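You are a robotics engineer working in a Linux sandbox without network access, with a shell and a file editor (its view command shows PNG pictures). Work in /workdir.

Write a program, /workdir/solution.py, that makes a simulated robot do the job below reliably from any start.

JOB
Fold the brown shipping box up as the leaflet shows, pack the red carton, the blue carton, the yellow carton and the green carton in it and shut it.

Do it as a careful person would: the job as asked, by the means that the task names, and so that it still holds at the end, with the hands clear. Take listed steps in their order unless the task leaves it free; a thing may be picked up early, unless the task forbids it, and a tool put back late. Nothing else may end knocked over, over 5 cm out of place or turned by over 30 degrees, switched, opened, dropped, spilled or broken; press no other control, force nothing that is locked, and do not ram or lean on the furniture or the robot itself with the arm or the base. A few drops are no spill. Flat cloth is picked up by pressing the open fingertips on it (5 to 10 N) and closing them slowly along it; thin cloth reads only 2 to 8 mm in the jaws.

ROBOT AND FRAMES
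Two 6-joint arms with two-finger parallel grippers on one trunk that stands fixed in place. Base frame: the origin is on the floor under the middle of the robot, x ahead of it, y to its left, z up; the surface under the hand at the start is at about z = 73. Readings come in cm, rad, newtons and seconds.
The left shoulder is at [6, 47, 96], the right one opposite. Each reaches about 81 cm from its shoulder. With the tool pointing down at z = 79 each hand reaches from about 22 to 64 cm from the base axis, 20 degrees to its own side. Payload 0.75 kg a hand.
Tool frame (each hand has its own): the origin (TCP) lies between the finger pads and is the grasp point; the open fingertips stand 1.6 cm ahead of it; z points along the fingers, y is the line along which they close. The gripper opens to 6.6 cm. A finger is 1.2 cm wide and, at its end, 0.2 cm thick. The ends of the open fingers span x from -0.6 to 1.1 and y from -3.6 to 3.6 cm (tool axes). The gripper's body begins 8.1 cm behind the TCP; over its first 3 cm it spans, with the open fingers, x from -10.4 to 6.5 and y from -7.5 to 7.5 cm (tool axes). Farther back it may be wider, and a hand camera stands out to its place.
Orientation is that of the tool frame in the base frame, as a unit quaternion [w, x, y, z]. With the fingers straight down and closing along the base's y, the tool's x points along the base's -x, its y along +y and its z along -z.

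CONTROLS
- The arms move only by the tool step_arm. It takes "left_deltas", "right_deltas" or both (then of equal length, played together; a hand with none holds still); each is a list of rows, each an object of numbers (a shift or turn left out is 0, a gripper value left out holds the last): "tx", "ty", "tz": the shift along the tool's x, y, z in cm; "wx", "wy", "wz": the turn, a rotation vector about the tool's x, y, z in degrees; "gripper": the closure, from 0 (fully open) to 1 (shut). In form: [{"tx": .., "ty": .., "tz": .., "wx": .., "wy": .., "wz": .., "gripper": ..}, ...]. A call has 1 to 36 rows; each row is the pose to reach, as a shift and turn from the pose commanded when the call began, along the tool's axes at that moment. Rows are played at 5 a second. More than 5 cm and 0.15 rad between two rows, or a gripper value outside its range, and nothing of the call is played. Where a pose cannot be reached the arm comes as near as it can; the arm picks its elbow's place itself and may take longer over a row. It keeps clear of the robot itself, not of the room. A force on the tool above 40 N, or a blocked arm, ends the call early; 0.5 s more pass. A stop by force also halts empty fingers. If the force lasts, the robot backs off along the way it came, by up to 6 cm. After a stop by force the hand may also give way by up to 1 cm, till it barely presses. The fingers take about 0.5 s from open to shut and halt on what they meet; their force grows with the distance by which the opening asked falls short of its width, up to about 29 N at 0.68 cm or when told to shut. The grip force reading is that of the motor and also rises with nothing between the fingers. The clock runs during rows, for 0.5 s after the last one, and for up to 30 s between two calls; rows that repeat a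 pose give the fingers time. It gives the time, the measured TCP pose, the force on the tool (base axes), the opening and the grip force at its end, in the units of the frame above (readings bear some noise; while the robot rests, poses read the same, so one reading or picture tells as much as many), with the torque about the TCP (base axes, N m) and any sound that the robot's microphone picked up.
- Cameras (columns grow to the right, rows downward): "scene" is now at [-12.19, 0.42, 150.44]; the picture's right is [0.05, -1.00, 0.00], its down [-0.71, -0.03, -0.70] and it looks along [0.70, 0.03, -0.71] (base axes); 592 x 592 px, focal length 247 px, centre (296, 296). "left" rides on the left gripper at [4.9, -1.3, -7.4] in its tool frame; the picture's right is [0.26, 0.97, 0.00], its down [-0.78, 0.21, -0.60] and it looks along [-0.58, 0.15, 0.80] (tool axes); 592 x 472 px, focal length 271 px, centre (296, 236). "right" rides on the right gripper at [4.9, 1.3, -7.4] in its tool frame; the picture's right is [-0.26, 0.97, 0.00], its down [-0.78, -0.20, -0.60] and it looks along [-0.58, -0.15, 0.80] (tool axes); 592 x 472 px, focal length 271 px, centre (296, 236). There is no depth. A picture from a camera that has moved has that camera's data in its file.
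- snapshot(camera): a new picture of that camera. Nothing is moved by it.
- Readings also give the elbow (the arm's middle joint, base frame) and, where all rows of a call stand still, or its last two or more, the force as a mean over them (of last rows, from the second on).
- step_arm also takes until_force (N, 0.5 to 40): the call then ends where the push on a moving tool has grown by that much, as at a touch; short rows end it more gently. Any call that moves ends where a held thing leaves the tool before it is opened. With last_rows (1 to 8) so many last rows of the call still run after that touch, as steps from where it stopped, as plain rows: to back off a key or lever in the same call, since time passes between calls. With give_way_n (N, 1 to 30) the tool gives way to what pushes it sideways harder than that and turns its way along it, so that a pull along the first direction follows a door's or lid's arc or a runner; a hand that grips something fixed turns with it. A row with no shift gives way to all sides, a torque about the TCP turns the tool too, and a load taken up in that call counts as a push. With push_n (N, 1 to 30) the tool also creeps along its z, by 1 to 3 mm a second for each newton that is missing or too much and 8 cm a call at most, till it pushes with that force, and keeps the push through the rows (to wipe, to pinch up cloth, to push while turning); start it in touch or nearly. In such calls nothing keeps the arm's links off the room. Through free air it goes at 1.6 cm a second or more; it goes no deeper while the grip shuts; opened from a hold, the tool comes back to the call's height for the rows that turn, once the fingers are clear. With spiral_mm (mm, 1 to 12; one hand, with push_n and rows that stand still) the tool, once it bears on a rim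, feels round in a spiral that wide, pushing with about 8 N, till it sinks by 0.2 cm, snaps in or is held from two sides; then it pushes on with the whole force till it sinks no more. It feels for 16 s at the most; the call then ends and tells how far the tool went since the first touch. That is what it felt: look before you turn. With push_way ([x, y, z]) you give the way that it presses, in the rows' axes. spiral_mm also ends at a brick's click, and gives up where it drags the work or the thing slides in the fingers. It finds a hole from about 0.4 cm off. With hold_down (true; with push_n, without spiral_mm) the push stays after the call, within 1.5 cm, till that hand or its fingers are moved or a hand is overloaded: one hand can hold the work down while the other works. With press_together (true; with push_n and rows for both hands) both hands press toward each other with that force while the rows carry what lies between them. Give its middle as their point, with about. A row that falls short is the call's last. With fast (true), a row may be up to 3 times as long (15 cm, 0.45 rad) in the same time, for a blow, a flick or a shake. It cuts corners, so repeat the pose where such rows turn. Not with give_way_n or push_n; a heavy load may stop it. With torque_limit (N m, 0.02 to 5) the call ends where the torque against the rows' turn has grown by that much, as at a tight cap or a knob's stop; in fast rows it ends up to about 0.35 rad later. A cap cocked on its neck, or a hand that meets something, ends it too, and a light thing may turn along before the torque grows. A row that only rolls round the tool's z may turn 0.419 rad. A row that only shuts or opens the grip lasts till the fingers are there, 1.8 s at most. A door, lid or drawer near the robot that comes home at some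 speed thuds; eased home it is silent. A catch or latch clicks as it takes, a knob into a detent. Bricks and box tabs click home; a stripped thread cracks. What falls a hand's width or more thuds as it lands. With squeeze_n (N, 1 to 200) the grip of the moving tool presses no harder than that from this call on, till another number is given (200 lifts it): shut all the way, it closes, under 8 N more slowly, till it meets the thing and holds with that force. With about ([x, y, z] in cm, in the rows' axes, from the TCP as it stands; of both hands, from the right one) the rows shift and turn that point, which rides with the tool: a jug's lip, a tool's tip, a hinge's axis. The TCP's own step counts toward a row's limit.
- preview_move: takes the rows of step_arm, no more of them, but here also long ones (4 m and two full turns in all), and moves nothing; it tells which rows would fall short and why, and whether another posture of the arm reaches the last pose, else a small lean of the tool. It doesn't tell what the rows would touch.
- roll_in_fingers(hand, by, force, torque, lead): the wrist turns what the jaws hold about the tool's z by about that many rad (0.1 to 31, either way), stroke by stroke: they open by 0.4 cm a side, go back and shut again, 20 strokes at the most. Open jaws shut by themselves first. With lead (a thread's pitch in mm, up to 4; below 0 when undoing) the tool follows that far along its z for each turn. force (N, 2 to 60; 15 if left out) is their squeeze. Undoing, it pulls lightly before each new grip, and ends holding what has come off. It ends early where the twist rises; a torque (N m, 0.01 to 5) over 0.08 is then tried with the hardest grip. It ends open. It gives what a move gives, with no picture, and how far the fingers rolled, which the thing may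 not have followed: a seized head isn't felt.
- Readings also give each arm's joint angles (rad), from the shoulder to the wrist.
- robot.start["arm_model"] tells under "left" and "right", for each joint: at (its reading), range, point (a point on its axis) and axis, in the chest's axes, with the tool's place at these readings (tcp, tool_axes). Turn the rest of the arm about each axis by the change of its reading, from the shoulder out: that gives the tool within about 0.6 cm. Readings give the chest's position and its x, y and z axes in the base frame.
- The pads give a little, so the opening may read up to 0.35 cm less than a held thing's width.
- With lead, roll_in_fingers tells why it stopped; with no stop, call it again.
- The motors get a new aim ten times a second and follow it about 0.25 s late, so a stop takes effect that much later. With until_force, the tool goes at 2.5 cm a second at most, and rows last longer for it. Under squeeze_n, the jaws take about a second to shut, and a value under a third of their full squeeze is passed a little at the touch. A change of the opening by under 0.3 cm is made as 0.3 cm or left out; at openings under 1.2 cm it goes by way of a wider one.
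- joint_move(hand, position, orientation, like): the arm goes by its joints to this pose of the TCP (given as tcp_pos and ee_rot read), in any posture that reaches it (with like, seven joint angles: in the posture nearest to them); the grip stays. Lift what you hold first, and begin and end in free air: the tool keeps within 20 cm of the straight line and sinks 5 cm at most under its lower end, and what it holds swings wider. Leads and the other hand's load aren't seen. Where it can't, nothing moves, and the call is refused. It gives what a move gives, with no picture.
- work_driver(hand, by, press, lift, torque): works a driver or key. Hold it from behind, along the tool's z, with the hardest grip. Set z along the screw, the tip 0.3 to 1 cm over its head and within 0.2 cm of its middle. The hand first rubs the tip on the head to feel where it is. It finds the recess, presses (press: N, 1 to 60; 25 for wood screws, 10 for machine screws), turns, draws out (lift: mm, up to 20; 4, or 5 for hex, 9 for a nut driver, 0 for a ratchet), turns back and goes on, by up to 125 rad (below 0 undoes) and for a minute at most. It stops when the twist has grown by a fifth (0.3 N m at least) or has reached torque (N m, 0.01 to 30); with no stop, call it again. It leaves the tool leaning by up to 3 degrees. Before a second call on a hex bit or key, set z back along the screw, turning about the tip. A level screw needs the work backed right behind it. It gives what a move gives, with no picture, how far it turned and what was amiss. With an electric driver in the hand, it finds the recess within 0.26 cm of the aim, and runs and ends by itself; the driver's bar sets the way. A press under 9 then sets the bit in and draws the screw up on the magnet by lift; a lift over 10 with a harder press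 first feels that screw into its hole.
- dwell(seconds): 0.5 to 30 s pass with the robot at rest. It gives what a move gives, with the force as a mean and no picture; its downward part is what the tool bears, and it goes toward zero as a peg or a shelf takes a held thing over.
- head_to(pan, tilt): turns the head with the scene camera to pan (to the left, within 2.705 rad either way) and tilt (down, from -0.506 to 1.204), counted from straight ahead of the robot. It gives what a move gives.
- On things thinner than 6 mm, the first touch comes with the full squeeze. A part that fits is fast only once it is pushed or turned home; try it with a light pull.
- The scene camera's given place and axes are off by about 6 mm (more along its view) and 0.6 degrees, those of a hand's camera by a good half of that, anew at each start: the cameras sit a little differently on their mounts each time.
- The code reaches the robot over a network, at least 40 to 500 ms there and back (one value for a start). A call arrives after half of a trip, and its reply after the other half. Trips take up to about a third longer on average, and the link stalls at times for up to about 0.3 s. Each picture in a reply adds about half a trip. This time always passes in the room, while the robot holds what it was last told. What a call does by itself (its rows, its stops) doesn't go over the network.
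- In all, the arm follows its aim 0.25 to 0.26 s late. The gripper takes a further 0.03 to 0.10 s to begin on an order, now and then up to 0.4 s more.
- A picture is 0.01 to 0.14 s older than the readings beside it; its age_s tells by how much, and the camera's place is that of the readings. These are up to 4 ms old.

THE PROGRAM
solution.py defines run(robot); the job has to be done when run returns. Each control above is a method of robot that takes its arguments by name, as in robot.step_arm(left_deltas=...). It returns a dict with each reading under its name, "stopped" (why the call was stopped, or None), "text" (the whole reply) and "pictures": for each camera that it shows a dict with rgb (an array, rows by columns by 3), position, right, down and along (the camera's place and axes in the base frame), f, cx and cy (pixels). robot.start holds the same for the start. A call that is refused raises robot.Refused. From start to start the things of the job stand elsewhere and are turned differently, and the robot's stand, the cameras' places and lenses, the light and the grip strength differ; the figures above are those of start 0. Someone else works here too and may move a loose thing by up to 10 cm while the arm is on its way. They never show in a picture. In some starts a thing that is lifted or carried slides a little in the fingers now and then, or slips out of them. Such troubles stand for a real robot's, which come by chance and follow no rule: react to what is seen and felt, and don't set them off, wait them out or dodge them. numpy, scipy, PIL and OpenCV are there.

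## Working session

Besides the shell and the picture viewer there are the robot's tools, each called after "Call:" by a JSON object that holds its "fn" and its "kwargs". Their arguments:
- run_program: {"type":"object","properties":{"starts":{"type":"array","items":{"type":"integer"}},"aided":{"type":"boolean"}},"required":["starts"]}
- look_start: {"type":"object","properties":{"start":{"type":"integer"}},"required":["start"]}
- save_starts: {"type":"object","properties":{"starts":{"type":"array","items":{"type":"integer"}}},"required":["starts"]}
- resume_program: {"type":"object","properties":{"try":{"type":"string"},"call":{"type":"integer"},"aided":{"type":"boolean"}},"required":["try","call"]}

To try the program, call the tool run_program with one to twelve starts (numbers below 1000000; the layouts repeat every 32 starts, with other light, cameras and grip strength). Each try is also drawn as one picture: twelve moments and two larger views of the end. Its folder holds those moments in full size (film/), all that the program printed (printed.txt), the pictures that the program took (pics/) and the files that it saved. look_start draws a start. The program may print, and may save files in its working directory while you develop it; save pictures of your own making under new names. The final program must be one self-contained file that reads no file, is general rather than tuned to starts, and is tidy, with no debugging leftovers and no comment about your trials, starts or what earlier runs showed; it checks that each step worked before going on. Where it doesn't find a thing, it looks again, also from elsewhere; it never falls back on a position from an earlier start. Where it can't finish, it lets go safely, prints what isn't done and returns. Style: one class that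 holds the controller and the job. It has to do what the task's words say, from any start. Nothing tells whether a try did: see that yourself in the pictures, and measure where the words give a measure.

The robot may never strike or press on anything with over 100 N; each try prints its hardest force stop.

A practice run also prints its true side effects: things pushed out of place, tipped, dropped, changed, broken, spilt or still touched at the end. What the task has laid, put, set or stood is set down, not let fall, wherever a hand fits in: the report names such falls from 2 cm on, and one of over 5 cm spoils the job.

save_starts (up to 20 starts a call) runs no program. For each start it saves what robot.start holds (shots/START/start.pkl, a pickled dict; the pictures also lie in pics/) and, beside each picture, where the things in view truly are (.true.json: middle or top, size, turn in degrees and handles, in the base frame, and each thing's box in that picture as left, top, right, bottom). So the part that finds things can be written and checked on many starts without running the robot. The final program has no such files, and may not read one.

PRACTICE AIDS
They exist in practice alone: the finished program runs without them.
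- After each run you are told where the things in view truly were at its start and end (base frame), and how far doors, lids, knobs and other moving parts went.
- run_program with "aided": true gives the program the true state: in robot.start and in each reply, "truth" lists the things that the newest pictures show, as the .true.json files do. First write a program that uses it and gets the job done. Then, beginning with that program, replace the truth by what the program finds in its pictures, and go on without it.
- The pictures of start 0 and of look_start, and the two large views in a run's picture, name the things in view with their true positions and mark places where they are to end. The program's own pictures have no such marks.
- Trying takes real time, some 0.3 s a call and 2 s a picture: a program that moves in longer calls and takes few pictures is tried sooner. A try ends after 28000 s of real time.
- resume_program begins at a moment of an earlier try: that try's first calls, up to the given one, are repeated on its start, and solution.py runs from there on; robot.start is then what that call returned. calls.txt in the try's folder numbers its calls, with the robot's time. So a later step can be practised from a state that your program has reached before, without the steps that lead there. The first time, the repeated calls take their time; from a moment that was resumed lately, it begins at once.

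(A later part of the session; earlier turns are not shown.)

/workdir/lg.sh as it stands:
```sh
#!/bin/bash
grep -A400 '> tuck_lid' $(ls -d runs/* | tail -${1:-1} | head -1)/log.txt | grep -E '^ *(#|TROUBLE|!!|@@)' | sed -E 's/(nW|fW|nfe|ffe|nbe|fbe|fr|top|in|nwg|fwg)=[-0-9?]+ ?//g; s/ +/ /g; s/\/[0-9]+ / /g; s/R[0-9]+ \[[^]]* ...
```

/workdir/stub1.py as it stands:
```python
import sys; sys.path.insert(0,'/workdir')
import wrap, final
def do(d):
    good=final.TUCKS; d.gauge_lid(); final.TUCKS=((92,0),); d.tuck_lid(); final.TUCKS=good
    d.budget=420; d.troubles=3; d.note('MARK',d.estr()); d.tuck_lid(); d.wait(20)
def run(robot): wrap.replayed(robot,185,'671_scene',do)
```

```bash
cd /workdir && cat src/6lid.py
```

```text
    # The lid's wings and flap

    def by_faces(self, name, along, style, angle, gap=0, aside=0, away=0, **changed):
        """Jaws astride a panel of the lid that stands at an angle, their tips close to its crease."""
        panel = PANELS[name]
        rotation, shift = panel_frames(self.angles(**changed))["lid"]
        axis, (c, s) = abs(np.cross(panel.out, Z)), cos_sin(angle)
        rising, inward = panel.out * c + Z * s, Z * c - panel.out * s
        hinge = [*panel.hinge, CARD / 2] + along * axis
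        point = hinge + (0.4 if gap > 4 else 0.6) * rising - (gap / 2 - aside) * inward
        pose = posed(shift + rotation @ point, -rotation @ rising, rotation @ axis, style, gap)
        return moved(pose, -away * pose.tool[:, 2])

    def slope(self):
        """The angle between the lid and the table."""
        return self.angle("back") + self.angle("lid")

    def survey_lid(self, *creases):
        self.survey(self.rear, "back", "lid", *creases, y=15)

    def lift_lid(self):
        """Creases the back wall, so that the lid stays off the table."""
        self.hold_front(LID_SPOT)
        self.survey_lid()
        self.fork_up(self.rear, np.array([0, HALF_WIDTH, CARD / 2]), 24.05, -8.3, 6, 2, 90, 25)
        self.expect("back", 26)
        self.survey_lid()

    def fold_in_air(self, name):
        """Folds a wing or the flap of the raised lid by its faces."""
        def wing(style):
            at, start = partial(self.by_faces, name, 2.5, style), self.angle(name) + 40
            return [at(start, 4.6, 0.3, 5), at(start, 4.6, 0.3), *map(at, np.linspace(start, 133, 6)), at(133), at(108),
                    at(85), at(85, 2.5, 1.2), at(85, 2.5, 1.2, 6)]

        def flap(style):
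            at, start = partial(self.by_faces, name, 0, style), self.angle(name) + 42
            return [at(start, 4.6, 0.3, 5), at(start, 4.6, 0.3), at(start),
                    *(at(*rest, back=slope, lid=0) for slope, *rest in (
                        (8, 70), (3, 100), *[(2, 141)] * 4, (15, 110), (28, 68), (28, 68, 3, 1.5),
                        (28, 68, 3, 1.5, 6)))]

        if self.slope() < 16:
            self.lift_lid()
        self.hold_front(FOLD_SPOTS[name])
        self.survey_lid()
        way, options = (flap, styles(0, 15, 30, -15)) if name == "flap" else (wing, styles(30, 40, 20))
        poses = way(self.approach(self.rear, way, options))
        self.go(self.rear, *poses[:2])
        self.go(self.rear, poses[2], poses[2], step=0.5)
        self.expect(name, 65)
        self.go(self.rear, *poses[3:-1], step=1.2, swing=0.08)
        self.go(self.rear, poses[-1])
        self.survey_lid(name)

    def overfold_wing(self, name):
        """Bites a wing flat onto the lid, after which it leans inward enough to pass the side wall."""
        self.hold_front(SWEEP_SPOT)
        self.survey_lid()
        self.bite(self.rear, name, 0, WING, 166)
        self.expect(name, 94, 2)
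        self.expect("back", 0, 2)
        self.expect("lid", 0, 2)
        self.survey_lid(name)

    # The cartons

    def carton_grip(self, hold, place, up=0, gap=0):
        """The grip on a carton at (x, y, yaw) in the base frame; hold is (turn from its long side, lean, flip)."""
        side = about(Z, place[2] + hold[0])[:, 0]
        return self.to_box(posed(np.array([*place[:2], TABLE + 0.8 + up]), -Z, side, hold[1:], gap))

    def is_held_up(self, hand):
        """Whether the fingers bear on something above the depth that they were sent to."""
        short = self.reached(hand).tip[2] - self.aimed(hand).tip[2]
        return short > 0.5 and self.reading[hand + "_contact_force"][2] > 9

    def move_carton(self, name, goal, yaws, holds, floor=0):
        """Carries a carton, as low as the card allows, to (x, y) in the base frame and one of the yaws."""
        (length, width, thickness), before = CARTONS[name], self.cartons[name]
        hand, card = HANDS[int(before[1] < 0)], self.card_points() - TABLE * Z

        def height(place):
            return card[np.linalg.norm(card[:, :2] - place[:2], axis=1) < length / 2 + 4, 2].max(initial=2.4) + 0.8

        def way(option):
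            (hold, yaw), start = option, self.cartons[name]
            end = np.array([*goal, start[2] + (yaw - start[2] + 180) % 360 - 180])
            at, gap = partial(self.carton_grip, hold), JAW if hold[0] else width + 2.2
            release = width + 0.9 if floor else gap
            places = np.linspace(start, end, 3 + int(abs(end - start)[:2].sum() / 4))
            return [at(start, 9, gap), at(start, 0, gap), at(start), *(at(place, height(place)) for place in places),
                    at(end, floor), at(end, floor, release), at(end, 9, release)]

        def look_again():
            self.let_go(hand)
            self.find_cartons([name])

        options = [(hold, yaw) for hold in sorted(holds, key=self.failed_holds.count) for yaw in yaws]
        option = self.choose(hand, way, options, 0.15)
        self.failed_holds.append(option[0])
        self.travel(hand, way(option)[0])
        seen = self.note_cartons(self.snap(hand), [name], 0.75)
        if not seen or np.linalg.norm((self.cartons[name] - before)[:2]) > 4:
            return look_again()
        poses = way(self.choose(hand, way, options, 0.15))
        self.travel(hand, poses[0])
        self.go(hand, poses[1])
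        if self.is_held_up(hand):
            self.go(hand, poses[0])
            return look_again()
        self.go(hand, poses[2], squeeze_n=16)
        for stretch in (poses[3:4], poses[4:-3], poses[-3:-2]):
            if self.width(hand) > thickness - 0.6:
                self.go(hand, *stretch, step=1.6)
        if self.width(hand) > thickness - 0.6:
            self.go(hand, poses[-2], squeeze_n=200)
            self.go(hand, poses[-1])
            self.failed_holds.clear()
            if self.note_cartons(self.snap(hand), [name], 0.6):
                return self.park(hand)
        look_again()

    def is_aside(self, place, margin=0):
        """Whether a place is out of the area that the folding needs, and in easy reach."""
        x, y = place[:2]
        return not -38 - margin < self.mirror * y < 31 + margin and np.hypot(x - 6, abs(y) - 47) < 52 - margin

    def free_place(self, name):
        """The nearest bit of bare table out of the way, within reach of the hand on a carton's side."""
        shots, here = [self.snap("scene")], self.cartons[name]
        hand, left = HANDS[int(here[1] < 0)], np.sign(here[1])
        target = self.to_box(Pose(np.array([40, 44 * left, TABLE]), np.eye(3))).tip
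        self.take_view(hand, target, target + 36 * Z, (X, -X))
        shots.append(self.snap(hand))
        self.note_cartons(shots[-1], CARTONS)
        ring = np.array([radius * about(Z, angle)[:, 0] for radius in (2, 5, 7) for angle in range(0, 360, 30)])
        blank = self.card_points()[:, :2]

        def bare_share(shot, place):
            pixels = self.view(shot, self.state).project(ring + [*place, TABLE])
            card, rgb = (self.sample(image, pixels, 0 * pixels, np.zeros(1)) for image in (shot.card, shot.rgb))
            return np.mean((card < -0.4) | is_burnt_out(rgb))

        def cost(place):
            bare = max(bare_share(shot, place) for shot in shots)
            crowd = min(np.linalg.norm(other[:2] - place) for key, other in self.cartons.items() if key != name)
            to_card = np.linalg.norm(blank - place, axis=1).min()
            return np.linalg.norm(place - here[:2]) + 200 * (1 - bare) + 20 * max(0, 12 - crowd, 6 - to_card)

        places = [np.array([x, y * left]) for x in range(32, 53, 2) for y in range(34, 56, 2)]
        return min((place for place in places if self.is_aside(place, 3)), key=cost)

    def set_aside(self, name):
        length, width, _ = CARTONS[name]
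        turns = (0, 90, 18, -18, 72, 108) if length == width else (0, 18, -18, 32, -32) + (90,) * (length < 6)
        holds = [(degrees, *style) for degrees in turns for style in styles(0, 14, -14, 26, -26, 36, -36, 45, -45)]
        self.move_carton(name, self.free_place(name), self.cartons[name][2] + np.array([0, 50, -50]), holds)

    def make_room(self):
        self.find_cartons(CARTONS)
        for name in sorted(CARTONS, key=lambda name: -abs(self.cartons[name][1])):
            self.until(f"moving the {name} carton aside", lambda: self.is_aside(self.cartons[name]),
                       partial(self.set_aside, name), tries=5)

    def is_packed(self, name):
        """Whether the carton lies in the box, clear of the wings and the flap."""
        (origin, axes), (length, width, _), (x, y, yaw) = self.box_frame(), CARTONS[name], self.cartons[name]
        corners = prism(whole([(length / 2, -width / 2), (length / 2, width / 2)]), 0) @ about(Z, yaw).T
        return (abs((corners + [x, y, TABLE] - origin) @ axes)[:, :2] < (8.2, 6.2)).all()

    def pack(self):
        """Packs the cartons; one that cannot be packed from where it lies is first set down elsewhere."""
        def put_in(name):
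            self.observe("scene")
            self.bring(PACK_SPOT, 2)
            self.let_go(*HANDS)
            (origin, axes), (length, width, _), (x, y) = self.box_frame(), CARTONS[name], SLOTS[name]
            turns = (0, 90) if length == width else (0,)
            holds = [(degrees, *style) for style in styles(0, 12, -12, 24, -24) for degrees in turns]
            yaws = bearing(*axes[:2, 0]) + np.arange(0, 360, 90 if length == width else 180)
            self.move_carton(name, (origin + axes @ [x, -self.mirror * y, 0])[:2], yaws, holds, CARD)

        def all_packed():
            self.take_view(self.fore, 0 * Z, 34 * Z)
            seen = self.note_cartons(self.snap(self.fore), CARTONS, 0.6)
            self.park(self.fore)
            self.find_cartons(set(CARTONS) - seen)
            return all(map(self.is_packed, CARTONS))

        def pack_all():
            for name in CARTONS:
                steps = cycle((put_in, put_in, put_in, self.set_aside))
                self.until(f"packing the {name} carton", partial(self.is_packed, name), lambda: next(steps)(name),
                           tries=7)

        self.bring(PACK_SPOT)
        self.let_go(*HANDS)
        self.until("packing the cartons", all_packed, pack_all, tries=2)

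    # Shutting

    def on_lid(self, panel, y, z, **angles):
        rotation, shift = panel_frames(self.angles(**angles))[panel]
        return rotation @ [0, y, z] + shift

    def pin_front(self):
        """Presses on the front wall from in front, out of the lid's way."""
        def way(style):
            pose = posed(np.array([0, -7.8 + 0.55, 5.1]), -Z, -Y, style, 5)
            return [moved(pose, 4 * Z - 2 * Y), moved(pose, 0.5 * Z), pose, pressed(pose, 20)]

        self.go(self.fore, *way(self.approach(self.fore, way, styles(45, 38, 30), 0.15)), step=1)

    def stand_lid_up(self):
        """Sweeps the lid over the box with a fingertip, which creases it, and lets it spring back upright."""
        def finger(style, back, lid, reach):
            point = self.on_lid("lid", 12.95 + reach, -0.5, back=back, lid=lid)
            under = np.array([0, -0.52, -2.04]) * (reach == LID)
            return posed(point + under, SWEEP, X, style, 0)

        def sweep(style):
            poses = [finger(style, *station) for station in (
                (10, 0, LID), (30, 0, LID), (50, 0, LID), (68, 0, LID), (80, 10, 11), (88, 20, 8), (90, 35, 7),
                (90, 48, 7), (90, 58, 7), (90, 66, 7))]
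            return [moved(poses[0], 3 * Y + 6 * Z), moved(poses[0], 3 * Y + Z), *poses]

        self.hold_front(SWEEP_SPOT)
        self.survey_lid()
        style = self.approach(self.rear, sweep, styles(0, 15, -15))
        poses, grip = sweep(style), self.aimed(self.fore)
        self.go(self.fore, pressed(grip, 0), swung(pressed(grip, 3), -8.3 * Y, X, 8), swing=0.03)
        self.go(self.rear, *poses[1:3])
        self.move({self.fore: [pressed(grip, 0), grip], self.rear: poses[3:4]}, swing=0.03)
        self.expect("back", 28, 2)
        self.let_go(self.fore)
        self.pin_front()
        self.go(self.rear, *poses[4:], step=1)
        self.expect("back", 50)
        self.expect("lid", 36)
        self.go(self.rear, *poses[-2:5:-1], finger(style, 60, 30, 11), finger(style, 45, 25, 13), step=1.2)
        self.go(self.rear, moved(self.aimed(self.rear), 5 * Y + 2 * Z))
        self.let_go(*HANDS)
        self.gauge_lid()

    def push_lid_over(self):
        """Pushes the back wall itself upright, and keeps a fingertip on the lid.

        Once the lid's own crease has gone soft, a push higher up would catch the wings on the back ears.
        """
        def way(style):
            points = [np.array([0, 27, 7]), np.array([0, 24, 1]), np.array([0, 11.8, 1]),
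                      *(self.on_lid("back", 11.8, -0.5, back=back) for back in (45, 70, 90)),
                      *(self.on_lid("lid", y, -0.5, back=90, lid=lid) for y, lid in ((12.9, 20), (13.6, 52), (16, 64)))]
            return [posed(point, SWEEP, X, style, 0) for point in points]

        self.bring(SWEEP_SPOT, 1.5)
        self.let_go(*HANDS)
        self.press_front()
        self.pin_front()
        poses = way(self.choose(self.rear, way, styles(0, 15, -15)))
        self.travel(self.rear, poses[0])
        self.go(self.rear, *poses[1:], step=0.7)
        self.expect("back", 86, 3)
        self.expect("lid", 69, 4)
        self.go(self.fore, pressed(self.aimed(self.fore), 0), moved(pressed(self.aimed(self.fore), 0), 3 * Z - 6 * Y))
        self.let_go(self.fore)

    def gauge_lid(self):
        """Measures the back wall and the lid from the side."""
        self.loosen(PLACE, (0.6, 0.6, 2))
        self.observe("scene", "back", "lid", "flap")
        self.take_view(self.fore, np.array([0, 5, 6]), np.array([14, -14, 30]), (X - Y, -Y, X))
        if not self.observe(self.fore, "back", "lid", "flap"):
            raise RuntimeError("the lid is not seen")
        self.park(self.fore)

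    def tuck_lid(self):
        """The fore hand takes the lid's front corner in its jaws, draws it down and tucks the flap in."""
        def corner(style, back, lid, behind, tilt, gap=JAW, down=0):
            c, s = cos_sin(tilt)
            point = self.on_lid("lid", 28.25 - behind, 0, back=back, lid=lid)
            return posed(point - (Y * c + Z * s) * gap / 2, Y * s - Z * c, X, style, gap, -down * Z)

        def tucking(style, lid, flap, reach=2.3, off=0.0):
            angles = {"back": 90, "lid": lid, "flap": flap}
            across = self.on_lid("lid", 24.25, 0, **angles) - self.on_lid("flap", 28.25 + reach, -off, **angles)
            pose = corner(style, 90, lid, 4, bearing(*across[1:]), min(JAW, np.linalg.norm(across)))
            return pose._replace(push=max(0, flap - 71) / 12 * Y)

        def way(style):
            back, lid = self.angle("back"), self.angle("lid")
            high, start = (moved(corner(style, back, lid, 2, tilt), 1.2 * Y) for tilt in (20, 0))
            stations = (65, 42, 2.3, 0, 0), (78, 50, 2.8, 0, 0.3), (87, 58, 3.4, 3, 0.6), (90, 66, 4, 8, 0.6)
            drawn = [moved(corner(style, *station), -lead * Y) for *station, lead in stations]
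            above = [moved(drawn[-1], 7 * Z)] if low else [moved(high, 9 * Z), moved(start, 4.5 * Z), start, *drawn]
            return [*above, drawn[-1], tucking(style, 70, 112), tucking(style, 80, 112)]

        def backstop(style, off=0, up=0, force=0):
            return posed(np.array([0, 8.3 + 0.8 + off, 3.2 + up]), -Z, Y, style, 5, -force * Y)

        if self.slope() > 145:  # it stays ajar only with the flap on or in the front wall
            for name, angle in (("lid", self.slope() - 88), ("back", 88), ("flap", 90)):
                self.expect(name, angle, 3)
            self.survey(self.fore)
        elif self.tucked or self.angle("lid") > 40:
            self.push_lid_over()
        else:
            self.bring(SHUT_SPOT, 1.5)
            self.let_go(*HANDS)
            self.press_front()
        low, held = self.slope() > 145, self.aimed(self.rear).gap < 1
        if held:
            style = self.choose(self.fore, way, styles(0, 12))
            self.travel(self.fore, way(style)[0])
        else:
            style = self.approach(self.fore, way, styles(0, 12))
        self.go(self.fore, *way(style)[:-2], step=1.2)
        if held:
            self.go(self.rear, moved(self.aimed(self.rear), 5 * Y + 4 * Z))
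        self.tucked = True
        self.expect("back", 86)
        self.expect("lid", 68)
        behind = partial(backstop, self.choose(self.rear, lambda style: [backstop(style, 3, 4), backstop(style)],
                                               styles(45, 55, 25), 0.15))
        self.travel(self.rear, behind(3, 4))
        self.go(self.rear, behind(1), behind(), step=0.8)
        for most, nearer in TUCKS:
            self.go(self.fore, tucking(style, 69, 71, 2.8, 0.3), step=0.6)
            flaps = 85, 100, most
            self.move({self.fore: [tucking(style, 70, flap) for flap in flaps],
                       self.rear: [behind(-nearer, force=(flap - 71) / 12) for flap in flaps]}, step=0.3, swing=0.04)
            self.go(self.fore, tucking(style, 75, most), tucking(style, 80, most), step=0.4)
            if self.is_held_up(self.fore) and (most, nearer) != TUCKS[-1]:
                continue
            self.move({self.fore: [corner(style, 90, 80, 4, 12, JAW, 3)], self.rear: [behind()]}, step=0.5)
            self.go(self.fore, corner(style, 90, 85, 4, 6, JAW, 5), step=0.5)
            if not self.is_held_up(self.fore):
                self.go(self.fore, *[corner(style, 90, 90, 4, 3, JAW, 12)] * 4, step=0.5)
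                break
        self.move({self.fore: [corner(style, 90, 90, 4, 3), moved(corner(style, 90, 90, 4, 3), 6 * Z)],
                   self.rear: [behind(3, 4)]}, step=0.8)
        self.go(self.fore, moved(self.aimed(self.fore), 11 * Z - 3 * Y))
        for name in ("back", "lid", "flap"):
            self.expect(name, 89, 3)
        self.let_go(*HANDS)
        self.wait(3)
        with suppress(RuntimeError):
            self.gauge_lid()
            if self.slope() > 145:
                return
        for name, angle in (("back", 40), ("lid", 50), ("flap", 45)):  # it has sprung open
            self.expect(name, angle)
        self.gauge_lid()

    # The job

    def fold_side_walls(self):
        self.raise_side_wall("near wall", FLAT_SPOT, partial(self.start_near_wall, cycle((-1.7, -2.3, -1.2))))
        self.raise_side_wall("far wall", WALL_SPOT, self.start_far_wall)

    def fold_ears(self):
        for name in EARS:
            self.until(f"folding the {name}", lambda: self.angle(name) > 70, partial(self.twist_ear, name), name)

    def fold_lid_panels(self):
        for name in FOLD_SPOTS:
            self.until(f"folding the {name}", lambda: self.angle(name) > 45, partial(self.fold_in_air, name),
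                       "back", "lid", name)
        for name in ("near wing", "far wing"):
            self.until(f"bending the {name} in", lambda: self.angle(name) > 85, partial(self.overfold_wing, name),
                       "back", "lid", name)

    def shut(self):
        def step():
            if self.slope() < 52 and self.angle("lid") < 35:
                self.stand_lid_up()
            else:
                self.tuck_lid()

        self.until("shutting the lid", lambda: self.slope() > 174, step, "back", "lid", "flap", tries=6)

    def stages(self):
        return [("making room", self.make_room), ("raising the side walls", self.fold_side_walls),
                ("folding the ears in", self.fold_ears), ("rolling the front wall", self.close_front),
                ("folding the wings and the flap", self.fold_lid_panels), ("packing the cartons", self.pack),
                ("shutting the lid", self.shut)]

    def work(self):
        stages = self.stages()
        try:
            self.calibrate()
            while stages:
                name, stage = stages[0]
                finished = []
                self.until(name, lambda: finished, lambda: finished.append(stage()), tries=2)
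                stages.pop(0)
            print("The box is folded, packed and shut.")
        except RuntimeError as trouble:
            print(f"Stopped, as {trouble}. Not done: {', '.join(name for name, _ in stages)}.")
        for hand in HANDS:
            try:
                self.let_go(hand)
            except RuntimeError as trouble:
                print(f"The {hand} hand could not be cleared away: {trouble}.")


def run(robot):
    BoxPacker(robot).work()
```

```bash
cd /workdir && sed -i 's/d.budget=420/d.budget=800/' stub1.py && sed -n 80,140p wrap.py && cp stub1.py solution.py
```

```text
            s.note(f'@@ {s.n} {aim} | {s.estr()}')
            try: step()
            except RuntimeError as e: s.note('TROUBLE',e,[f.name for f in traceback.extract_tb(e.__traceback__) if f.name not in('traced','step2')]); s.troubles-=1; print('TROUBLE',s.n,str(e)[:90]); raise (e if s.troubles>0 else KeyboardInterrupt)
        return BoxPacker.until(s,aim,done,step2,*a,**k)
    def calibrate(s):
        if s.n==0: BoxPacker.calibrate(s)
    def stages(s):
        def staged(k,name,f):
            def g():
                s.stage=k
                if s.stop_at and s.stop_at in name: raise KeyboardInterrupt
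                s.say(f"== {s.n} {name} t={s.reading['time']:.0f} real {time.time()-s.t0:.0f} | {s.tstr()}"); f()
            return name,g
        return [staged(k,*st) for k,st in enumerate(BoxPacker.stages(s))][s.stage:]
    def save(s): s.mark(); pickle.dump(dict(marks=s.marks,out=s.out),open('marks.pkl','wb'))
def trace(name):
    f=getattr(BoxPacker,name)
    def traced(s,*a,**k):
        s.note('>',name,*[x for x in a if isinstance(x,(str,int,float,np.ndarray))]); s.depth+=1
        try: return f(s,*a,**k)
        finally: s.depth-=1
    setattr(Dev,name,traced)
for name in vars(BoxPacker):
    if name in 'ease_wall survey approach hold_down grip_wall slide drag carry bite pinch start_near_wall start_far_wall twist_ear fork_up crease_front roll_front seat_tabs press_front lift_lid fold_in_air overfold_wing move_carton find_cartons stand_lid_up gauge_lid tuck_lid push_lid_over pin_front recover let_go free_place'.split(): trace(name)
def run(robot,src=None,stop=None,do=None,budget=3000,troubles=99):
    d=Dev(robot,src); d.stop_at=stop; d.t0=time.time(); d.budget=budget; d.spent={}; d.troubles=troubles
    try: (do or Dev.work)(d)
    except KeyboardInterrupt: pass
    except Exception: d.say(traceback.format_exc())
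    finally: d.say(f'end {d.n} real {time.time()-d.t0:.0f} cpu {time.process_time():.0f} {d.spent} | {d.tstr()} | {d.estr()}'); d.save()
def replayed(robot,n,key,do,**consts):
    for k,v in consts.items(): setattr(final,k,v)
    d=Dev.__new__(Dev); d.n=0; d.truth={}; d.marks={}; d.out={}; d.file=open('log.txt','w',buffering=1); d.depth=0; d.stage=0; d.stop_at=None; d.newest={}
    d.__dict__.update(pickle.load(open(f'/workdir/marks_{n}.pkl','rb'))[key]); d.tucked=False; d.adrift=set(HANDS); d.reading=robot.start; d.robot=Proxy(robot,d)
    d.t0=time.time(); d.budget=900; d.spent={}; d.troubles=4
    try: do(d)
    except KeyboardInterrupt: pass
    except Exception: d.say(traceback.format_exc())
    d.say(f'end {d.n} real {time.time()-d.t0:.0f} | {d.tstr()} | {d.estr()}')
```

Call:
{"fn": "resume_program", "kwargs": {"try": "098_start185", "call": 616, "aided": true}}

```text
start 185: the program ran to its end; ended at 1799 s after 98 calls; force stops 0; side effects: none; picture: runs/111_start185/film.png
truly, at the start (base frame, cm): brown shipping box middle [33.3, -10.3, 73.1], turned -167.0 degrees; red carton middle [27.6, 36.7, 74.2], turned 128.0 degrees; brown shipping box inside top [33.4, -10.4, 73.3], turned -167.0 degrees; blue carton middle [40.2, 16.7, 74.2], turned 78.0 degrees; yellow carton middle [27.1, -48.2, 73.9], turned 104.0 degrees; green carton middle [52.6, -44.4, 74.1], turned 17.0 degrees; brown shipping box wall top middle [30.3, 2.7, 73.1], turned to -0.0 degrees (shut 90.0, open 0.0); brown shipping box front wall middle [30.9, 0.0, 73.1], turned to -0.0 degrees (shut 90.0, open 0.0); brown shipping box inner wall middle [29.6, 5.3, 73.1], turned to 0.0 degrees (shut 90.0, open 0.0); brown shipping box left front ear middle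 [42.6, 3.0, 73.1], turned to -0.0 degrees (shut 90.0, open 0.0); brown shipping box left side middle [45.1, -7.5, 73.1], turned to 0.0 degrees (shut 90.0, open 0.0); brown shipping box lid middle [38.1, -30.3, 73.1], turned to 0.0 degrees (shut 90.0, open 0.0); brown shipping box right lid wing middle [27.4, -33.2, 73.1], turned to 0.0 degrees (shut 90.0, open 0.0); brown shipping box right side middle [21.6, -13.1, 73.1], turned to 0.0 degrees (shut 90.0, open 0.0); brown shipping box back wall middle [35.8, -20.6, 73.1], turned to -0.0 degrees (shut 90.0, open 0.0); brown shipping box lid flap middle [40.3, -39.7, 73.1], turned to 0.0 degrees (shut 90.0, open 0.0)
truly, at the end (base frame, cm): brown shipping box middle [40.9, 3.6, 73.1], turned -178.0 degrees; red carton middle [44.6, 6.1, 74.5], turned -89.0 degrees; brown shipping box inside top [40.9, 3.4, 73.3], turned -178.0 degrees; blue carton middle [38.3, 6.1, 74.5], turned -178.0 degrees; yellow carton middle [45.6, 0.2, 74.2], turned -180.0 degrees; green carton middle [37.2, -0.1, 74.4], turned -180.0 degrees; brown shipping box lid flap middle [41.2, -3.4, 93.6], turned to -4.8 degrees (shut 90.0, open 0.0); brown shipping box right lid wing middle [32.1, -4.2, 84.1], turned to 92.4 degrees (shut 90.0, open 0.0); brown shipping box wall top middle [40.7, 11.4, 78.0], turned to 90.2 degrees (shut 90.0, open 0.0); brown shipping box right side middle [31.3, 3.3, 75.6], turned to 89.3 degrees (shut 90.0, open 0.0); brown shipping box lid middle [41.3, -5.7, 84.2], turned to 54.6 degrees (shut 90.0, open 0.0); brown shipping box inner wall middle [40.7, 11.1, 75.6], turned to 89.0 degrees (shut 90.0, open 0.0); brown shipping box front wall middle [40.7, 11.8, 75.6], turned to 89.4 degrees (shut 90.0, open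 0.0); brown shipping box right back ear middle [34.2, -4.5, 75.6], turned to 88.6 degrees (shut 90.0, open 0.0); brown shipping box left lid wing middle [50.3, -3.5, 84.1], turned to 92.7 degrees (shut 90.0, open 0.0); brown shipping box left side middle [50.6, 3.9, 75.6], turned to 89.3 degrees (shut 90.0, open 0.0)
truly, parts that move: brown shipping box wall top turns from 90 (shut) to 0 (open) degrees: -0 at the start, -0 to 90.4 on the way, 90.2 at the end; brown shipping box front wall turns from 90 (shut) to 0 (open) degrees: -0 at the start, -0 to 90.6 on the way, 89.4 at the end; brown shipping box inner wall turns from 90 (shut) to 0 (open) degrees: 0 at the start, 0 to 93.2 on the way, 89 at the end; brown shipping box left front ear turns from 90 (shut) to 0 (open) degrees: -0 at the start, -0 to -0 on the way, -0 at the end; brown shipping box left side turns from 90 (shut) to 0 (open) degrees: 0 at the start, 0 to 89.3 on the way, 89.3 at the end; brown shipping box lid turns from 90 (shut) to 0 (open) degrees: 0 at the start, 0 to 92.5 on the way, 54.6 at the end; brown shipping box right lid wing turns from 90 (shut) to 0 (open) degrees: 0 at the start, 0 to 95.3 on the way, 92.4 at the end; brown shipping box right side turns from 90 (shut) to 0 (open) degrees: 0 at the start, 0 to 89.3 on the way, 89.3 at the end
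Traceback (most recent call last):
  File "/workdir/wrap.py", line 115, in replayed
    try: do(d)
         ~~^^^
  File "solution.py", line 5, in do
    d.budget=800; d.troubles=3; d.note('MARK',d.estr()); d.tuck_lid(); d.wait(20)
                                                         ~~~~~~~~~~^^
  File "/workdir/wrap.py", line 99, in traced
    try: return f(s,*a,**k)
                ~^^^^^^^^^^
  File "/workdir/final.py", line 1820, in tuck_lid
    self.gauge_lid()
    ~~~~~~~~~~~~~~^^
  File "/workdir/wrap.py", line 99, in traced
    try: return f(s,*a,**k)
                ~^^^^^^^^^^
  File "/workdir/final.py", line 1741, in gauge_lid
    raise RuntimeError("the lid is not seen")
RuntimeError: the lid is not seen

end 98 real 787 | [ 40.9   3.6 182. ] t0 fr=89 top=90 in=89 bk=50? lid=55 flap=-5 nW=89 nbe=89 nwg=92 fW=89 fbe=88? fwg=93 | err [-0.29  0.19  2.79] bk=38/50 lid=61/55 flap=50/-5 nwg=97/92
```

```bash
cd /workdir && cp final_098.py solution.py; ./lg.sh | tail -n +50; grep -n 'MARK' -A12 runs/111*/log.txt | cut -c1-200
```

```text
 #53 L17 [0.39 2.46 1.85] e[ 0.16 -0.12 -0.15] F[ 3. -5. 13.] w0.8 | [ 40.5 4.2 182. ] t0 bk=50 lid=51 flap=36 
 #54 L5 [ 0.09 -7.91 1.83] e[ 0.09 -0.11 -0.17] F[ 4. -4. 1.] w4.0 | [ 40.5 4.2 182. ] t0 bk=50 lid=51 flap=36 
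 #55 L3 [ 0.1 -7.81 7.97] e[ 0.1 -0.01 -0.03] F[ 1. -1. -3.] w4.0 | [ 40.5 4.2 182. ] t0 bk=50 lid=51 flap=36 
 #56 L13 [ 8.92 -29.47 19.12] e[-0.06 -0.14 0.12] F[-3. 4. 0.] w6.5 | [ 40.5 4.2 182. ] t0 bk=50 lid=51 flap=36 
 #57 L12 [ 1.02 4.5 23.87] e[ 0.04 0.11 -0.04] F[ 4. -10. -3.] w6.5 | [ 40.5 4.2 182. ] t0 bk=50 lid=51 flap=36 
 #58 snap left | [ 40.5 4.2 182. ] t0 bk=50 lid=51 flap=36 
 #59 L12 [ 8.76 -29.15 19.01] e[0.04 0.03 0.01] F[-4. 3. 0.] w6.5 | [ 40.5 4.2 182. ] t0 bk=50 lid=51 flap=36 
 #60 L8 [ 0.02 -7.64 11.84] e[ 0.02 0.06 -0.16] F[ 5. -5. -1.] w5.0 | [ 40.5 4.2 182. ] t0 bk=50 lid=51 flap=36 
 #61 L1 [ 0.07 -7.54 10.18] e[0.07 0.16 0.03] F[-1. 2. 1.] w5.0 | [ 40.5 4.2 182. ] t0 bk=50 lid=51 flap=36 
 #62 snap left | [ 40.5 4.2 182. ] t0 bk=50? lid=51 flap=36 
 #63 L26 [ 0.17 -7.69 9.22] e[0.16 0.01 0.07] F[ 1. -1. -3.] w5.0 | [ 40.5 4.2 182. ] t0 bk=50? lid=51 flap=36 
 #64 L8 [-0.01 -9.42 9.52] e[-0.01 -0.17 0.04] F[-3. 3. -3.] w5.0 | [ 40.5 4.2 182. ] t0 bk=50? lid=51 flap=36 
 #65 snap left | [ 40.5 4.2 182. ] t0 bk=50? lid=51 flap=36 
 #66 L11 [ 0.07 -7.4 5.16] e[ 0.07 -0.14 -0.33] F[ 2. -2. 22.] w5.0 | [ 40.5 4.2 182. ] t0 bk=50 lid=51 flap=36? 
 #67 R F[ 3. -0. 2.] w0.0 | [ 40.5 4.2 182. ] t0 bk=50 lid=51 flap=36? 
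 #68 R F[2. 0. 2.] w0.0 | [ 40.5 4.2 182. ] t0 bk=50 lid=51 flap=36? 
 #69 R F[5. 6. 1.] w0.0 | [ 40.5 4.2 182. ] t0 bk=77 lid=50 flap=36 
 #70 R F[5. 5. 2.] w0.0 | [ 40.5 4.2 182. ] t0 bk=86 lid=60 flap=36 
 #71 L8 [ 0.03 -13.36 8.4 ] e[ 0.02 -0.1 -0.09] F[-4. 2. -3.] w5.0 | [ 40.5 4.4 182. ] t0 bk=83 lid=64 flap=36 
 #72 L8 [ 8.85 -29.33 19.04] e[-0.12 -0.12 0.04] F[-4. 2. -1.] w6.5 | [ 40.5 4.5 182. ] t0 bk=83 lid=64 flap=36 
 #73 L13 [ 0.18 -5.99 16.14] e[ 0.18 -0.01 -0.09] F[ 5. -5. -1.] w6.5 | [ 40.5 4.5 182. ] t0 bk=83 lid=64 flap=36 
 #74 L7 [ 0.03 -5.94 9.39] e[0.03 0.04 0.17] F[-1. 0. 4.] w6.6 | [ 40.5 4.4 182. ] t0 bk=85 lid=71 flap=35 
 #75 R F[-5. -3. -2.] w0.0 | [ 40.5 4.4 182. ] t0 bk=85 lid=72 flap=34 
 #76 R F[1. 0. 2.] w5.0 | [ 40.5 4.4 182. ] t0 bk=85 lid=72 flap=34 
 #77 R F[2. 0. 3.] w5.0 | [ 40.5 4.4 182. ] t0 bk=85 lid=72 flap=34 
 #78 R F[4. 4. 2.] w5.0 | [ 40.5 4.4 182. ] t0 bk=85 lid=72 flap=33 
 #79 L2 [-0.38 -5.76 9.31] e[-0.38 -0.45 0.45] F[ 3. -9. 6.] w6.3 | [ 40.9 3.9 182. ] t0 bk=85 lid=73 flap=25 
 #80 L6 [-1.1 -4.8 9.8] e[-1.1 -0.57 1.38] F[-3. -9. 8.] w4.9 R F[ 3. 17. -1.] w5.0 | [ 41.4 3.2 181. ] t9 bk=86 lid=79 flap=34 
 #81 L6 [-1.23 -5.45 6.75] e[-1.23 -0.8 0.53] F[ -1. -16. 10.] w5.0 | [ 41.6 3.1 181. ] t9 bk=87 lid=90 flap=30 
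 #82 L5 [-0.45 -5.75 9.06] e[-0.45 -0.44 0.2 ] F[ 4. -10. 3.] w6.2 | [ 41. 3.7 182. ] t0 bk=85 lid=74 flap=13 
 #83 L6 [-1.16 -5.1 9.5 ] e[-1.16 -0.95 1.07] F[ -3. -13. 9.] w4.1 R F[ 5. 21. -2.] w5.0 | [ 41.7 3.5 181. ] t21 bk=87 lid=91 flap=15 
 #84 L6 [-1.41 -6.02 6.35] e[-1.41 -1.45 0.11] F[ -1. -19. 9.] w4.0 | [ 41.9 3.1 181. ] t8 bk=87 lid=91 flap=10 
 #85 L4 [ 0.02 -6.39 6.15] e[ 0.02 -0.21 -0.23] F[ 3. -4. 2.] w6.6 R F[-5. -3. -3.] w5.0 | [ 40.9 3.7 182. ] t0 bk=87 lid=84 flap=6 
 #86 L2 [ 0.02 -6.72 5.29] e[ 0.02 -0.35 -0.45] F[ 3. -5. 2.] w6.6 | [ 40.9 3.7 182. ] t0 bk=88 lid=89 flap=-11 
 #87 L5 [ 0.09 -6.74 4.74] e[ 0.09 -0.29 -0.19] F[ 3. -6. 13.] w6.5 | [ 40.9 3.7 182. ] t0 bk=87 lid=92 flap=-25 
 #88 L15 [ 0.05 -6.32 10.98] e[0.05 0.13 0.06] F[ 0. -1. -3.] w6.6 R F[-4. -3. -3.] w5.0 | [ 41. 3.5 182. ] t0 bk=84 lid=69 flap=-7 
 #89 L6 [ 0.1 -9.51 22.05] e[ 0.1 -0.06 0.12] F[ 0. -0. -3.] w6.5 | [ 40.9 3.6 182. ] t0 bk=50 lid=55 flap=-5 
 #90 L13 [ 8.94 -29.18 19.12] e[-0.03 0.03 0.12] F[-3. 3. 1.] w6.5 | [ 40.9 3.6 182. ] t0 bk=50 lid=55 flap=-5 
 #91 R F[-3. -3. -0.] w6.6 | [ 40.9 3.6 182. ] t0 bk=50 lid=55 flap=-5 
 #92 | [ 40.9 3.6 182. ] t0 bk=50 lid=55 flap=-5 
 #93 snap scene | [ 40.9 3.6 182. ] t0 bk=50 lid=55 flap=-5 
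 #94 L9 [ 8.97 -8.15 23.34] e[ 0.01 0. -0.08] F[ 2. -3. -0.] w6.5 | [ 40.9 3.6 182. ] t0 bk=50? lid=55 flap=-5 
 #95 snap left | [ 40.9 3.6 182. ] t0 bk=50? lid=55 flap=-5 
 #96 snap scene | [ 40.9 3.6 182. ] t0 bk=50? lid=55 flap=-5 
 #97 L2 [ 8.95 -8.08 23.17] e[-0.01 0.07 -0.25] F[-3. 4. 1.] w6.5 | [ 40.9 3.6 182. ] t0 bk=50? lid=55 flap=-5 
 #98 snap left | [ 40.9 3.6 182. ] t0 bk=50? lid=55 flap=-5 
113:MARK err [-0.38 -0.    0.95] 
114-> tuck_lid
115- > push_lid_over
116-  @@ 47 moving the box | err [-0.38 -0.    0.95] 
117-  > let_go left right
118-  > let_go left right
119-  > grip_wall left [-0.  -7.8 -0. ] [1. 0. 0.]
120-   > approach left 0.14
121-      option (0, 1) 0.44
122-    #48 L13 [-0.03 -7.89  7.84] e[-0.03 -0.09 -0.16] F[ 4. -3.  1.] w4.0/0  | [ 40.3  14.4 182. ] t0 fr=89 top=89 in=90 bk=50? lid=51 flap=36 nW=89 nbe=88? nwg=95 fW=89 fbe=88 fwg=96
123-    #49 snap left | [ 40.3  14.4 182. ] t0 fr=89 top=89 in=90 bk=50 lid=51 flap=36 nW=89 nbe=88? nwg=95 fW=89 fbe=88 fwg=96?
124-      fit left 39/0 d[-0.1  -0.01 -0.14] dq0.01
125-      -> err [-0.47 -0.02  0.81] 
--
235:    d.budget=800; d.troubles=3; d.note('MARK',d.estr()); d.tuck_lid(); d.wait(20)
236-                                                         ~~~~~~~~~~^^
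237-  File "/workdir/wrap.py", line 99, in traced
238-    try: return f(s,*a,**k)
239-                ~^^^^^^^^^^
240-  File "/workdir/final.py", line 1820, in tuck_lid
241-    self.gauge_lid()
242-    ~~~~~~~~~~~~~~^^
243-  File "/workdir/wrap.py", line 99, in traced
244-    try: return f(s,*a,**k)
245-                ~^^^^^^^^^^
246-  File "/workdir/final.py", line 1741, in gauge_lid
247-    raise RuntimeError("the lid is not seen")
```

View /workdir/runs/111_start185/film.png

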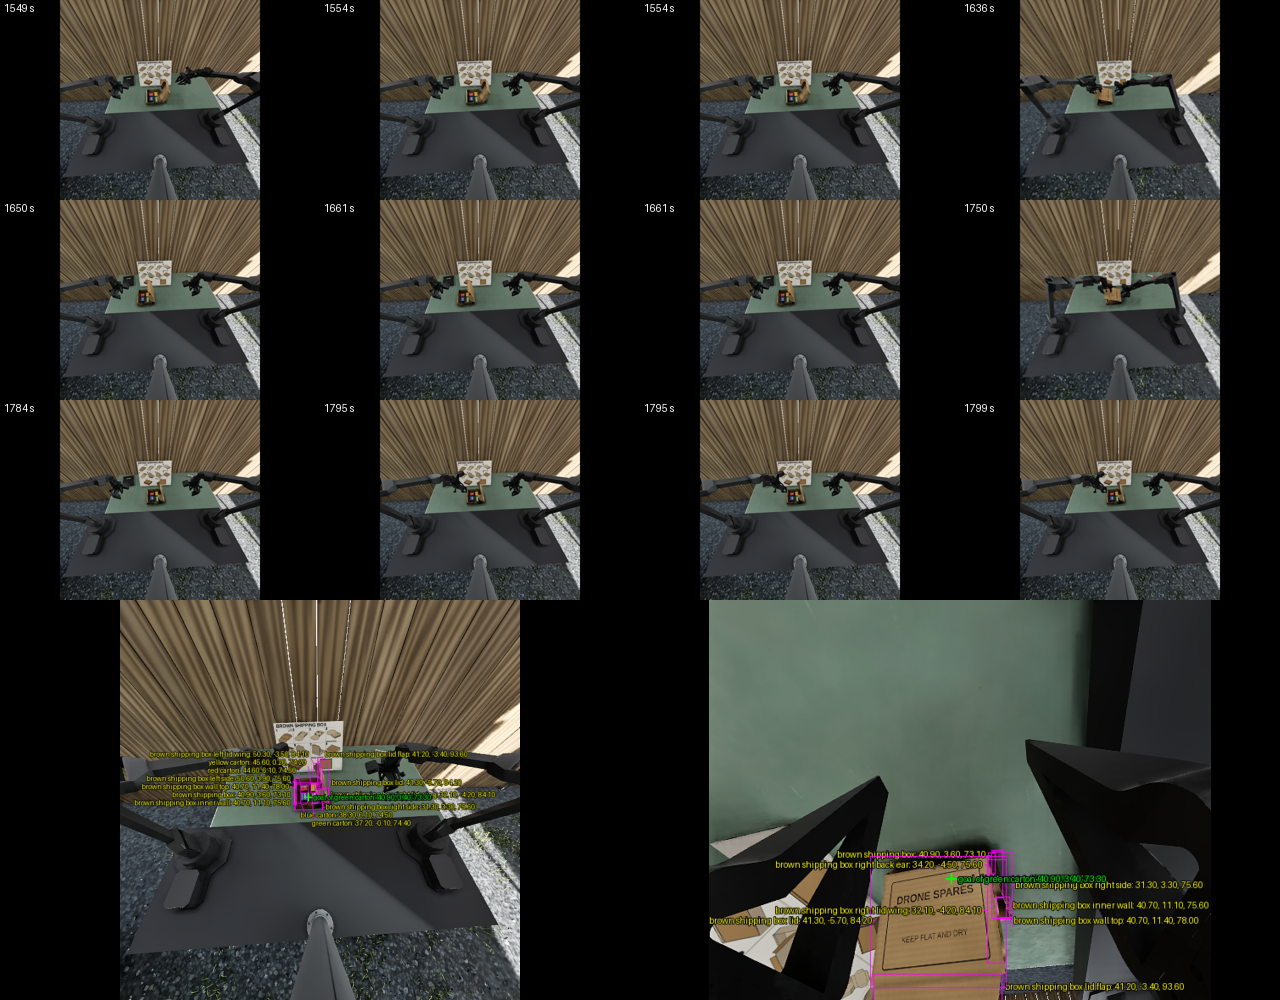

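```bash
cd /workdir && ./lg.sh | head -n 42; grep -n -E '^(LID|FLAP|WING|JAW|CARD|TUCKS|SWEEP|SHUT_SPOT|SWEEP_SPOT|FOLD_SPOTS|LID_SPOT|HALF)' final.py; grep -n -A22 '^PANELS' final.py
```

```text
 @@ 5 moving the box | err [-0.34 0.01 0.88]  bk=38 lid=33 flap=82/66
 #6 L13 [ 0.03 -7.72 7.91] e[ 0.03 0.08 -0.09] F[ 3. -5. 0.] w4.0 | [ 40.5 4.2 182. ] t0 bk=43 lid=26 flap=66? 
 #7 snap left | [ 40.5 4.2 182. ] t0 bk=43 lid=26 flap=66? 
 #8 L4 [ 0.1 -7.77 1.93] e[ 0.1 0.03 -0.07] F[-1. 2. 0.] w4.0 | [ 40.5 4.2 182. ] t0 bk=43 lid=26 flap=66? 
 #9 L1 [ 0.14 -7.86 1.83] e[ 0.14 -0.06 -0.17] F[ 1. -1. 6.] w0.8 | [ 40.5 4.2 182. ] t0 bk=42 lid=26 flap=66 
 #10 L3 [ 0.13 -7.82 1.83] e[ 0.13 -0.02 -0.17] F[-2. 3. 17.] w0.8 | [ 40.5 4.2 182. ] t0 bk=42 lid=26 flap=66 
 #11 L17 [ -0.05 -18.24 1.79] e[ 0.05 0.09 -0.21] F[-4. 6. 10.] w0.8 | [ 40.3 14.6 183. ] t0 bk=42 lid=26 flap=66? 
 #12 L5 [ 0.05 -7.92 1.79] e[ 0.05 -0.12 -0.21] F[ 0. 0. -0.] w4.0 | [ 40.2 14.7 183. ] t0 bk=42 lid=26 flap=66? 
 #13 L3 [-0.03 -8. 7.99] e[-0.03 -0.2 -0.01] F[ 1. -0. -3.] w4.0 | [ 40.2 14.7 183. ] t0 bk=42 lid=26 flap=66? 
 #14 L13 [ 8.66 -18.85 19. ] e[-0.07 -0.06 -0. ] F[-3. 3. -1.] w6.5 | [ 40.2 14.7 183. ] t0 bk=42 lid=26 flap=66 
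 #15 L12 [ 1.11 4.35 23.89] e[ 0.13 -0.05 -0.03] F[ 3. -7. -2.] w6.5 | [ 40.2 14.7 183. ] t0 bk=42 lid=26 flap=66 
 #16 snap left | [ 40.2 14.7 183. ] t0 bk=42 lid=26 flap=66 
 #17 L12 [ 8.5 -18.72 19.24] e[-0.06 0.12 0.24] F[-3. 3. 1.] w6.5 | [ 40.2 14.7 183. ] t0 bk=42 lid=26 flap=66 
 #18 L6 [ 0.12 -7.7 10.05] e[ 0.12 -0. -0.1 ] F[ 3. -4. 1.] w5.0 | [ 40.2 14.7 183. ] t0 bk=42 lid=26 flap=66? 
 #19 snap left | [ 40.2 14.7 183. ] t0 bk=42 lid=26 flap=66? 
 #20 L26 [ 0.01 -7.62 9.18] e[0. 0.08 0.03] F[ 0. -1. -3.] w5.0 | [ 40.2 14.7 183. ] t0 bk=42 lid=26 flap=66? 
 #21 L4 [ 0. -7.72 17.06] e[-0. -0.01 0.06] F[ 0. -1. -4.] w5.0 | [ 40.2 14.7 183. ] t0 bk=42? lid=26 flap=66 
 #22 L13 [ 0.19 14.87 23.32] e[ 0.19 -0.05 -0.19] F[ 3. -7. -2.] w6.5 | [ 40.2 14.7 183. ] t0 bk=42 lid=26 flap=66 
 #23 snap left | [ 40.2 14.7 183. ] t0 bk=42 lid=26 flap=66 
 #24 L32 [-0.01 -5.84 9.37] e[-0.01 0.15 0.03] F[-1. 1. 3.] w6.6 | [ 40.2 14.8 182. ] t0 bk=90 lid=65 flap=66 
 #25 | [ 40.2 14.8 182. ] t0 bk=90 lid=65 flap=66 
 #26 R F[4. 3. 2.] w4.9 | [ 40.2 14.8 182. ] t0 bk=90 lid=65 flap=66 
 #27 R F[4. 4. 2.] w4.9 | [ 40.2 14.8 182. ] t0 bk=90 lid=66 flap=66 
 #28 R F[5. 4. 2.] w4.9 | [ 40.2 14.8 182. ] t0 bk=90 lid=66 flap=66 
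 #29 L2 [-0.08 -5.42 9.11] e[-0.08 -0.1 0.14] F[ 4. -4. 2.] w6.0 | [ 40.2 14.8 182. ] t0 bk=90 lid=67 flap=66 
 #30 L5 [-0.07 -4.65 8.76] e[-0.07 0.12 0.15] F[ 3. -4. 1.] w4.6 R F[2. 4. 2.] w4.9 | [ 40.3 14.5 182. ] t0 bk=88 lid=72 flap=84 
 #31 L6 [-0.15 -5.03 7. ] e[-0.15 0.18 0.68] F[ 4. -4. 16.] w4.8 | [ 40.3 14.5 182. ] t0 bk=87 lid=78 flap=85 
 #32 L3 [ 0.24 -6.34 6.26] e[ 0.24 -0.13 -0.22] F[ 2. -2. 1.] w6.6 R F[4. 3. 2.] w4.9 | [ 40.2 14.5 183. ] t0 bk=90 lid=80 flap=66 
 #33 L2 [ 0.14 -6.56 5.64] e[ 0.14 -0.17 -0.22] F[ 4. -4. 4.] w6.6 | [ 40.2 14.5 183. ] t0 bk=90 lid=85 flap=47 
 #34 L5 [ 0.15 -6.5 5.11] e[ 0.15 -0.05 0.07] F[ 5. -4. 15.] w6.6 | [ 40.2 14.5 183. ] t0 bk=89 lid=89 flap=12 
 #35 L15 [ 0.22 -6.31 11.05] e[0.22 0.15 0.01] F[ 1. -1. -3.] w6.6 R F[-4. -4. -4.] w4.9 | [ 40.3 14.4 182. ] t0 bk=84 lid=68 flap=36 
 #36 L6 [ 0.05 -9.5 21.94] e[ 0.04 -0.04 -0.11] F[ 0. 0. -3.] w6.6 | [ 40.3 14.4 182. ] t0 bk=50 lid=51 flap=36 
 #37 L13 [ 8.73 -18.87 19.11] e[ 0.03 -0.02 0.11] F[-4. 3. 0.] w6.6 | [ 40.3 14.4 182. ] t0 bk=50 lid=51 flap=36 
 #38 R F[-4. -3. -0.] w6.6 | [ 40.3 14.4 182. ] t0 bk=50? lid=51 flap=36 
 #39 | [ 40.3 14.4 182. ] t0 bk=50? lid=51 flap=36 
 #40 snap scene | [ 40.3 14.4 182. ] t0 bk=50? lid=51 flap=36 
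 #41 L8 [ 8.99 -8.27 23.45] e[ 0.04 -0.11 0.03] F[-3. 3. 1.] w6.6 | [ 40.3 14.4 182. ] t0 bk=50? lid=51 flap=36 
 #42 snap left | [ 40.3 14.4 182. ] t0 bk=50? lid=51 flap=36 
 #43 L8 [ 8.94 -19.02 18.92] e[ 0.01 0.05 -0.08] F[-0. 1. 2.] w6.6 | [ 40.3 14.4 182. ] t0 bk=50? lid=51 flap=36 
 #44 snap scene | [ 40.3 14.4 182. ] t0 bk=50? lid=51 flap=36 
 #45 L8 [ 8.99 -8.18 23.49] e[ 0.03 -0.02 0.07] F[-4. 2. 1.] w6.6 | [ 40.3 14.4 182. ] t0 bk=50? lid=51 flap=36 
 #46 snap left | [ 40.3 14.4 182. ] t0 bk=50? lid=51 flap=36 
29:JAW = 6.6
170:CARD = 0.3
171:HALF_LENGTH, HALF_WIDTH, WALL, LID, FLAP, WING = 9.65, 8.15, 4.78, 15.3, 3.95, 3.8
221:SWEEP = np.array([0, -0.67, -0.74])  # the way the fingers point that push the lid over
222:TUCKS = (118, 0), (122, 0.3), (124, 0.6)  # how far the flap is bent in, and how far the box is pushed against it
229:LID_SPOT = np.array([40, 9, 176])
230:FOLD_SPOTS = {"far wing": np.array([40, 6, 155]), "near wing": np.array([46, 5, 180]), "flap": np.array([40, 4, 182])}
231:SWEEP_SPOT = np.array([40, 4, 182])
233:SHUT_SPOT = np.array([39.7, 14.7, 183])
173:PANELS = {
174-    "floor": Panel(None, (0, 0), None, [whole([(9.65, -8.15), (9.65, 8.15)])]),
175-    "front": Panel("floor", (0, -8.15), -Y, [whole([(9.8, -12.95), (9.8, -8.15)])]),
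176-    "top": Panel("front", (0, -12.95), -Y, [whole([(9.3, -13.65), (9.3, -12.95)])]),
177-    "inner": Panel("top", (0, -13.65), -Y, [whole([(9.05, -17.95), (9.3, -13.65)]), TAB, mirrored(TAB)]),
178-    "back": Panel("floor", (0, 8.15), Y, [whole([(9.8, 8.15), (9.8, 12.95)])]),
179-    "lid": Panel("back", (0, 12.95), Y, [whole([(9.2, 12.95), (9.2, 28.25)])]),
180-    "flap": Panel("lid", (0, 28.25), Y, [whole([(8.6, 28.25), (7.45, 32.2)])]),
181-    "near wall": Panel("floor", (9.65, 0), X, [[(9.65, -7.8), (14.43, -7.8), (14.43, 7.8), (9.65, 7.8)]]),
182-    "near front ear": Panel("near wall", (12, -7.8), -Y,
183-                            [[(10, -7.8), (10, -13.52), (13.2, -13.52), (14.22, -11.55), (14.25, -7.8)]]),
184-    "near back ear": Panel("near wall", (12, 7.8), Y,
185-                           [[(14.25, 7.8), (14.25, 11.4), (13.15, 13.35), (10, 13.35), (10, 7.8)]]),
186-    "near wing": Panel("lid", (9.2, 21.5), X, [[(9.2, 13.3), (9.7, 13.6), (10.6, 14.3), (11.5, 15.3),
187-                                                (12.3, 16.6), (13, 18.05), (13, 26.1), (9.2, 27.7)]]),
188-}
189:PANELS.update({
190-    name.replace("near", "far"): Panel(p.parent.replace("near", "far"), (-p.hinge[0], p.hinge[1]),
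191-                                       p.out * [-1, 1, 1], [mirrored(p.pieces[0])])
192-    for name, p in PANELS.items() if "near" in name})
193-CREASES = list(PANELS)[1:]
194-SIDE_WALLS = ("near wall", "far wall")
195-EARS = ("near front ear", "far front ear", "near back ear", "far back ear")
196-
197-
198-def panel_frames(angles):
199-    """For each panel, the rotation and shift that take it from the flat blank to where it stands."""
200-    frames = {"floor": (np.eye(3), np.zeros(3))}
201-    for name in CREASES:
202-        panel = PANELS[name]
203-        rotation, shift = frames[panel.parent]
204-        hinge, fold = np.array([*panel.hinge, CARD / 2]), about(np.cross(panel.out, Z), angles[name])
205-        frames[name] = rotation @ fold, shift + rotation @ (hinge - fold @ hinge)
206-    return frames
207-
208-
209-def lineage(name):
210-    return [name] + lineage(PANELS[name].parent) if name != "floor" else []
211-
```

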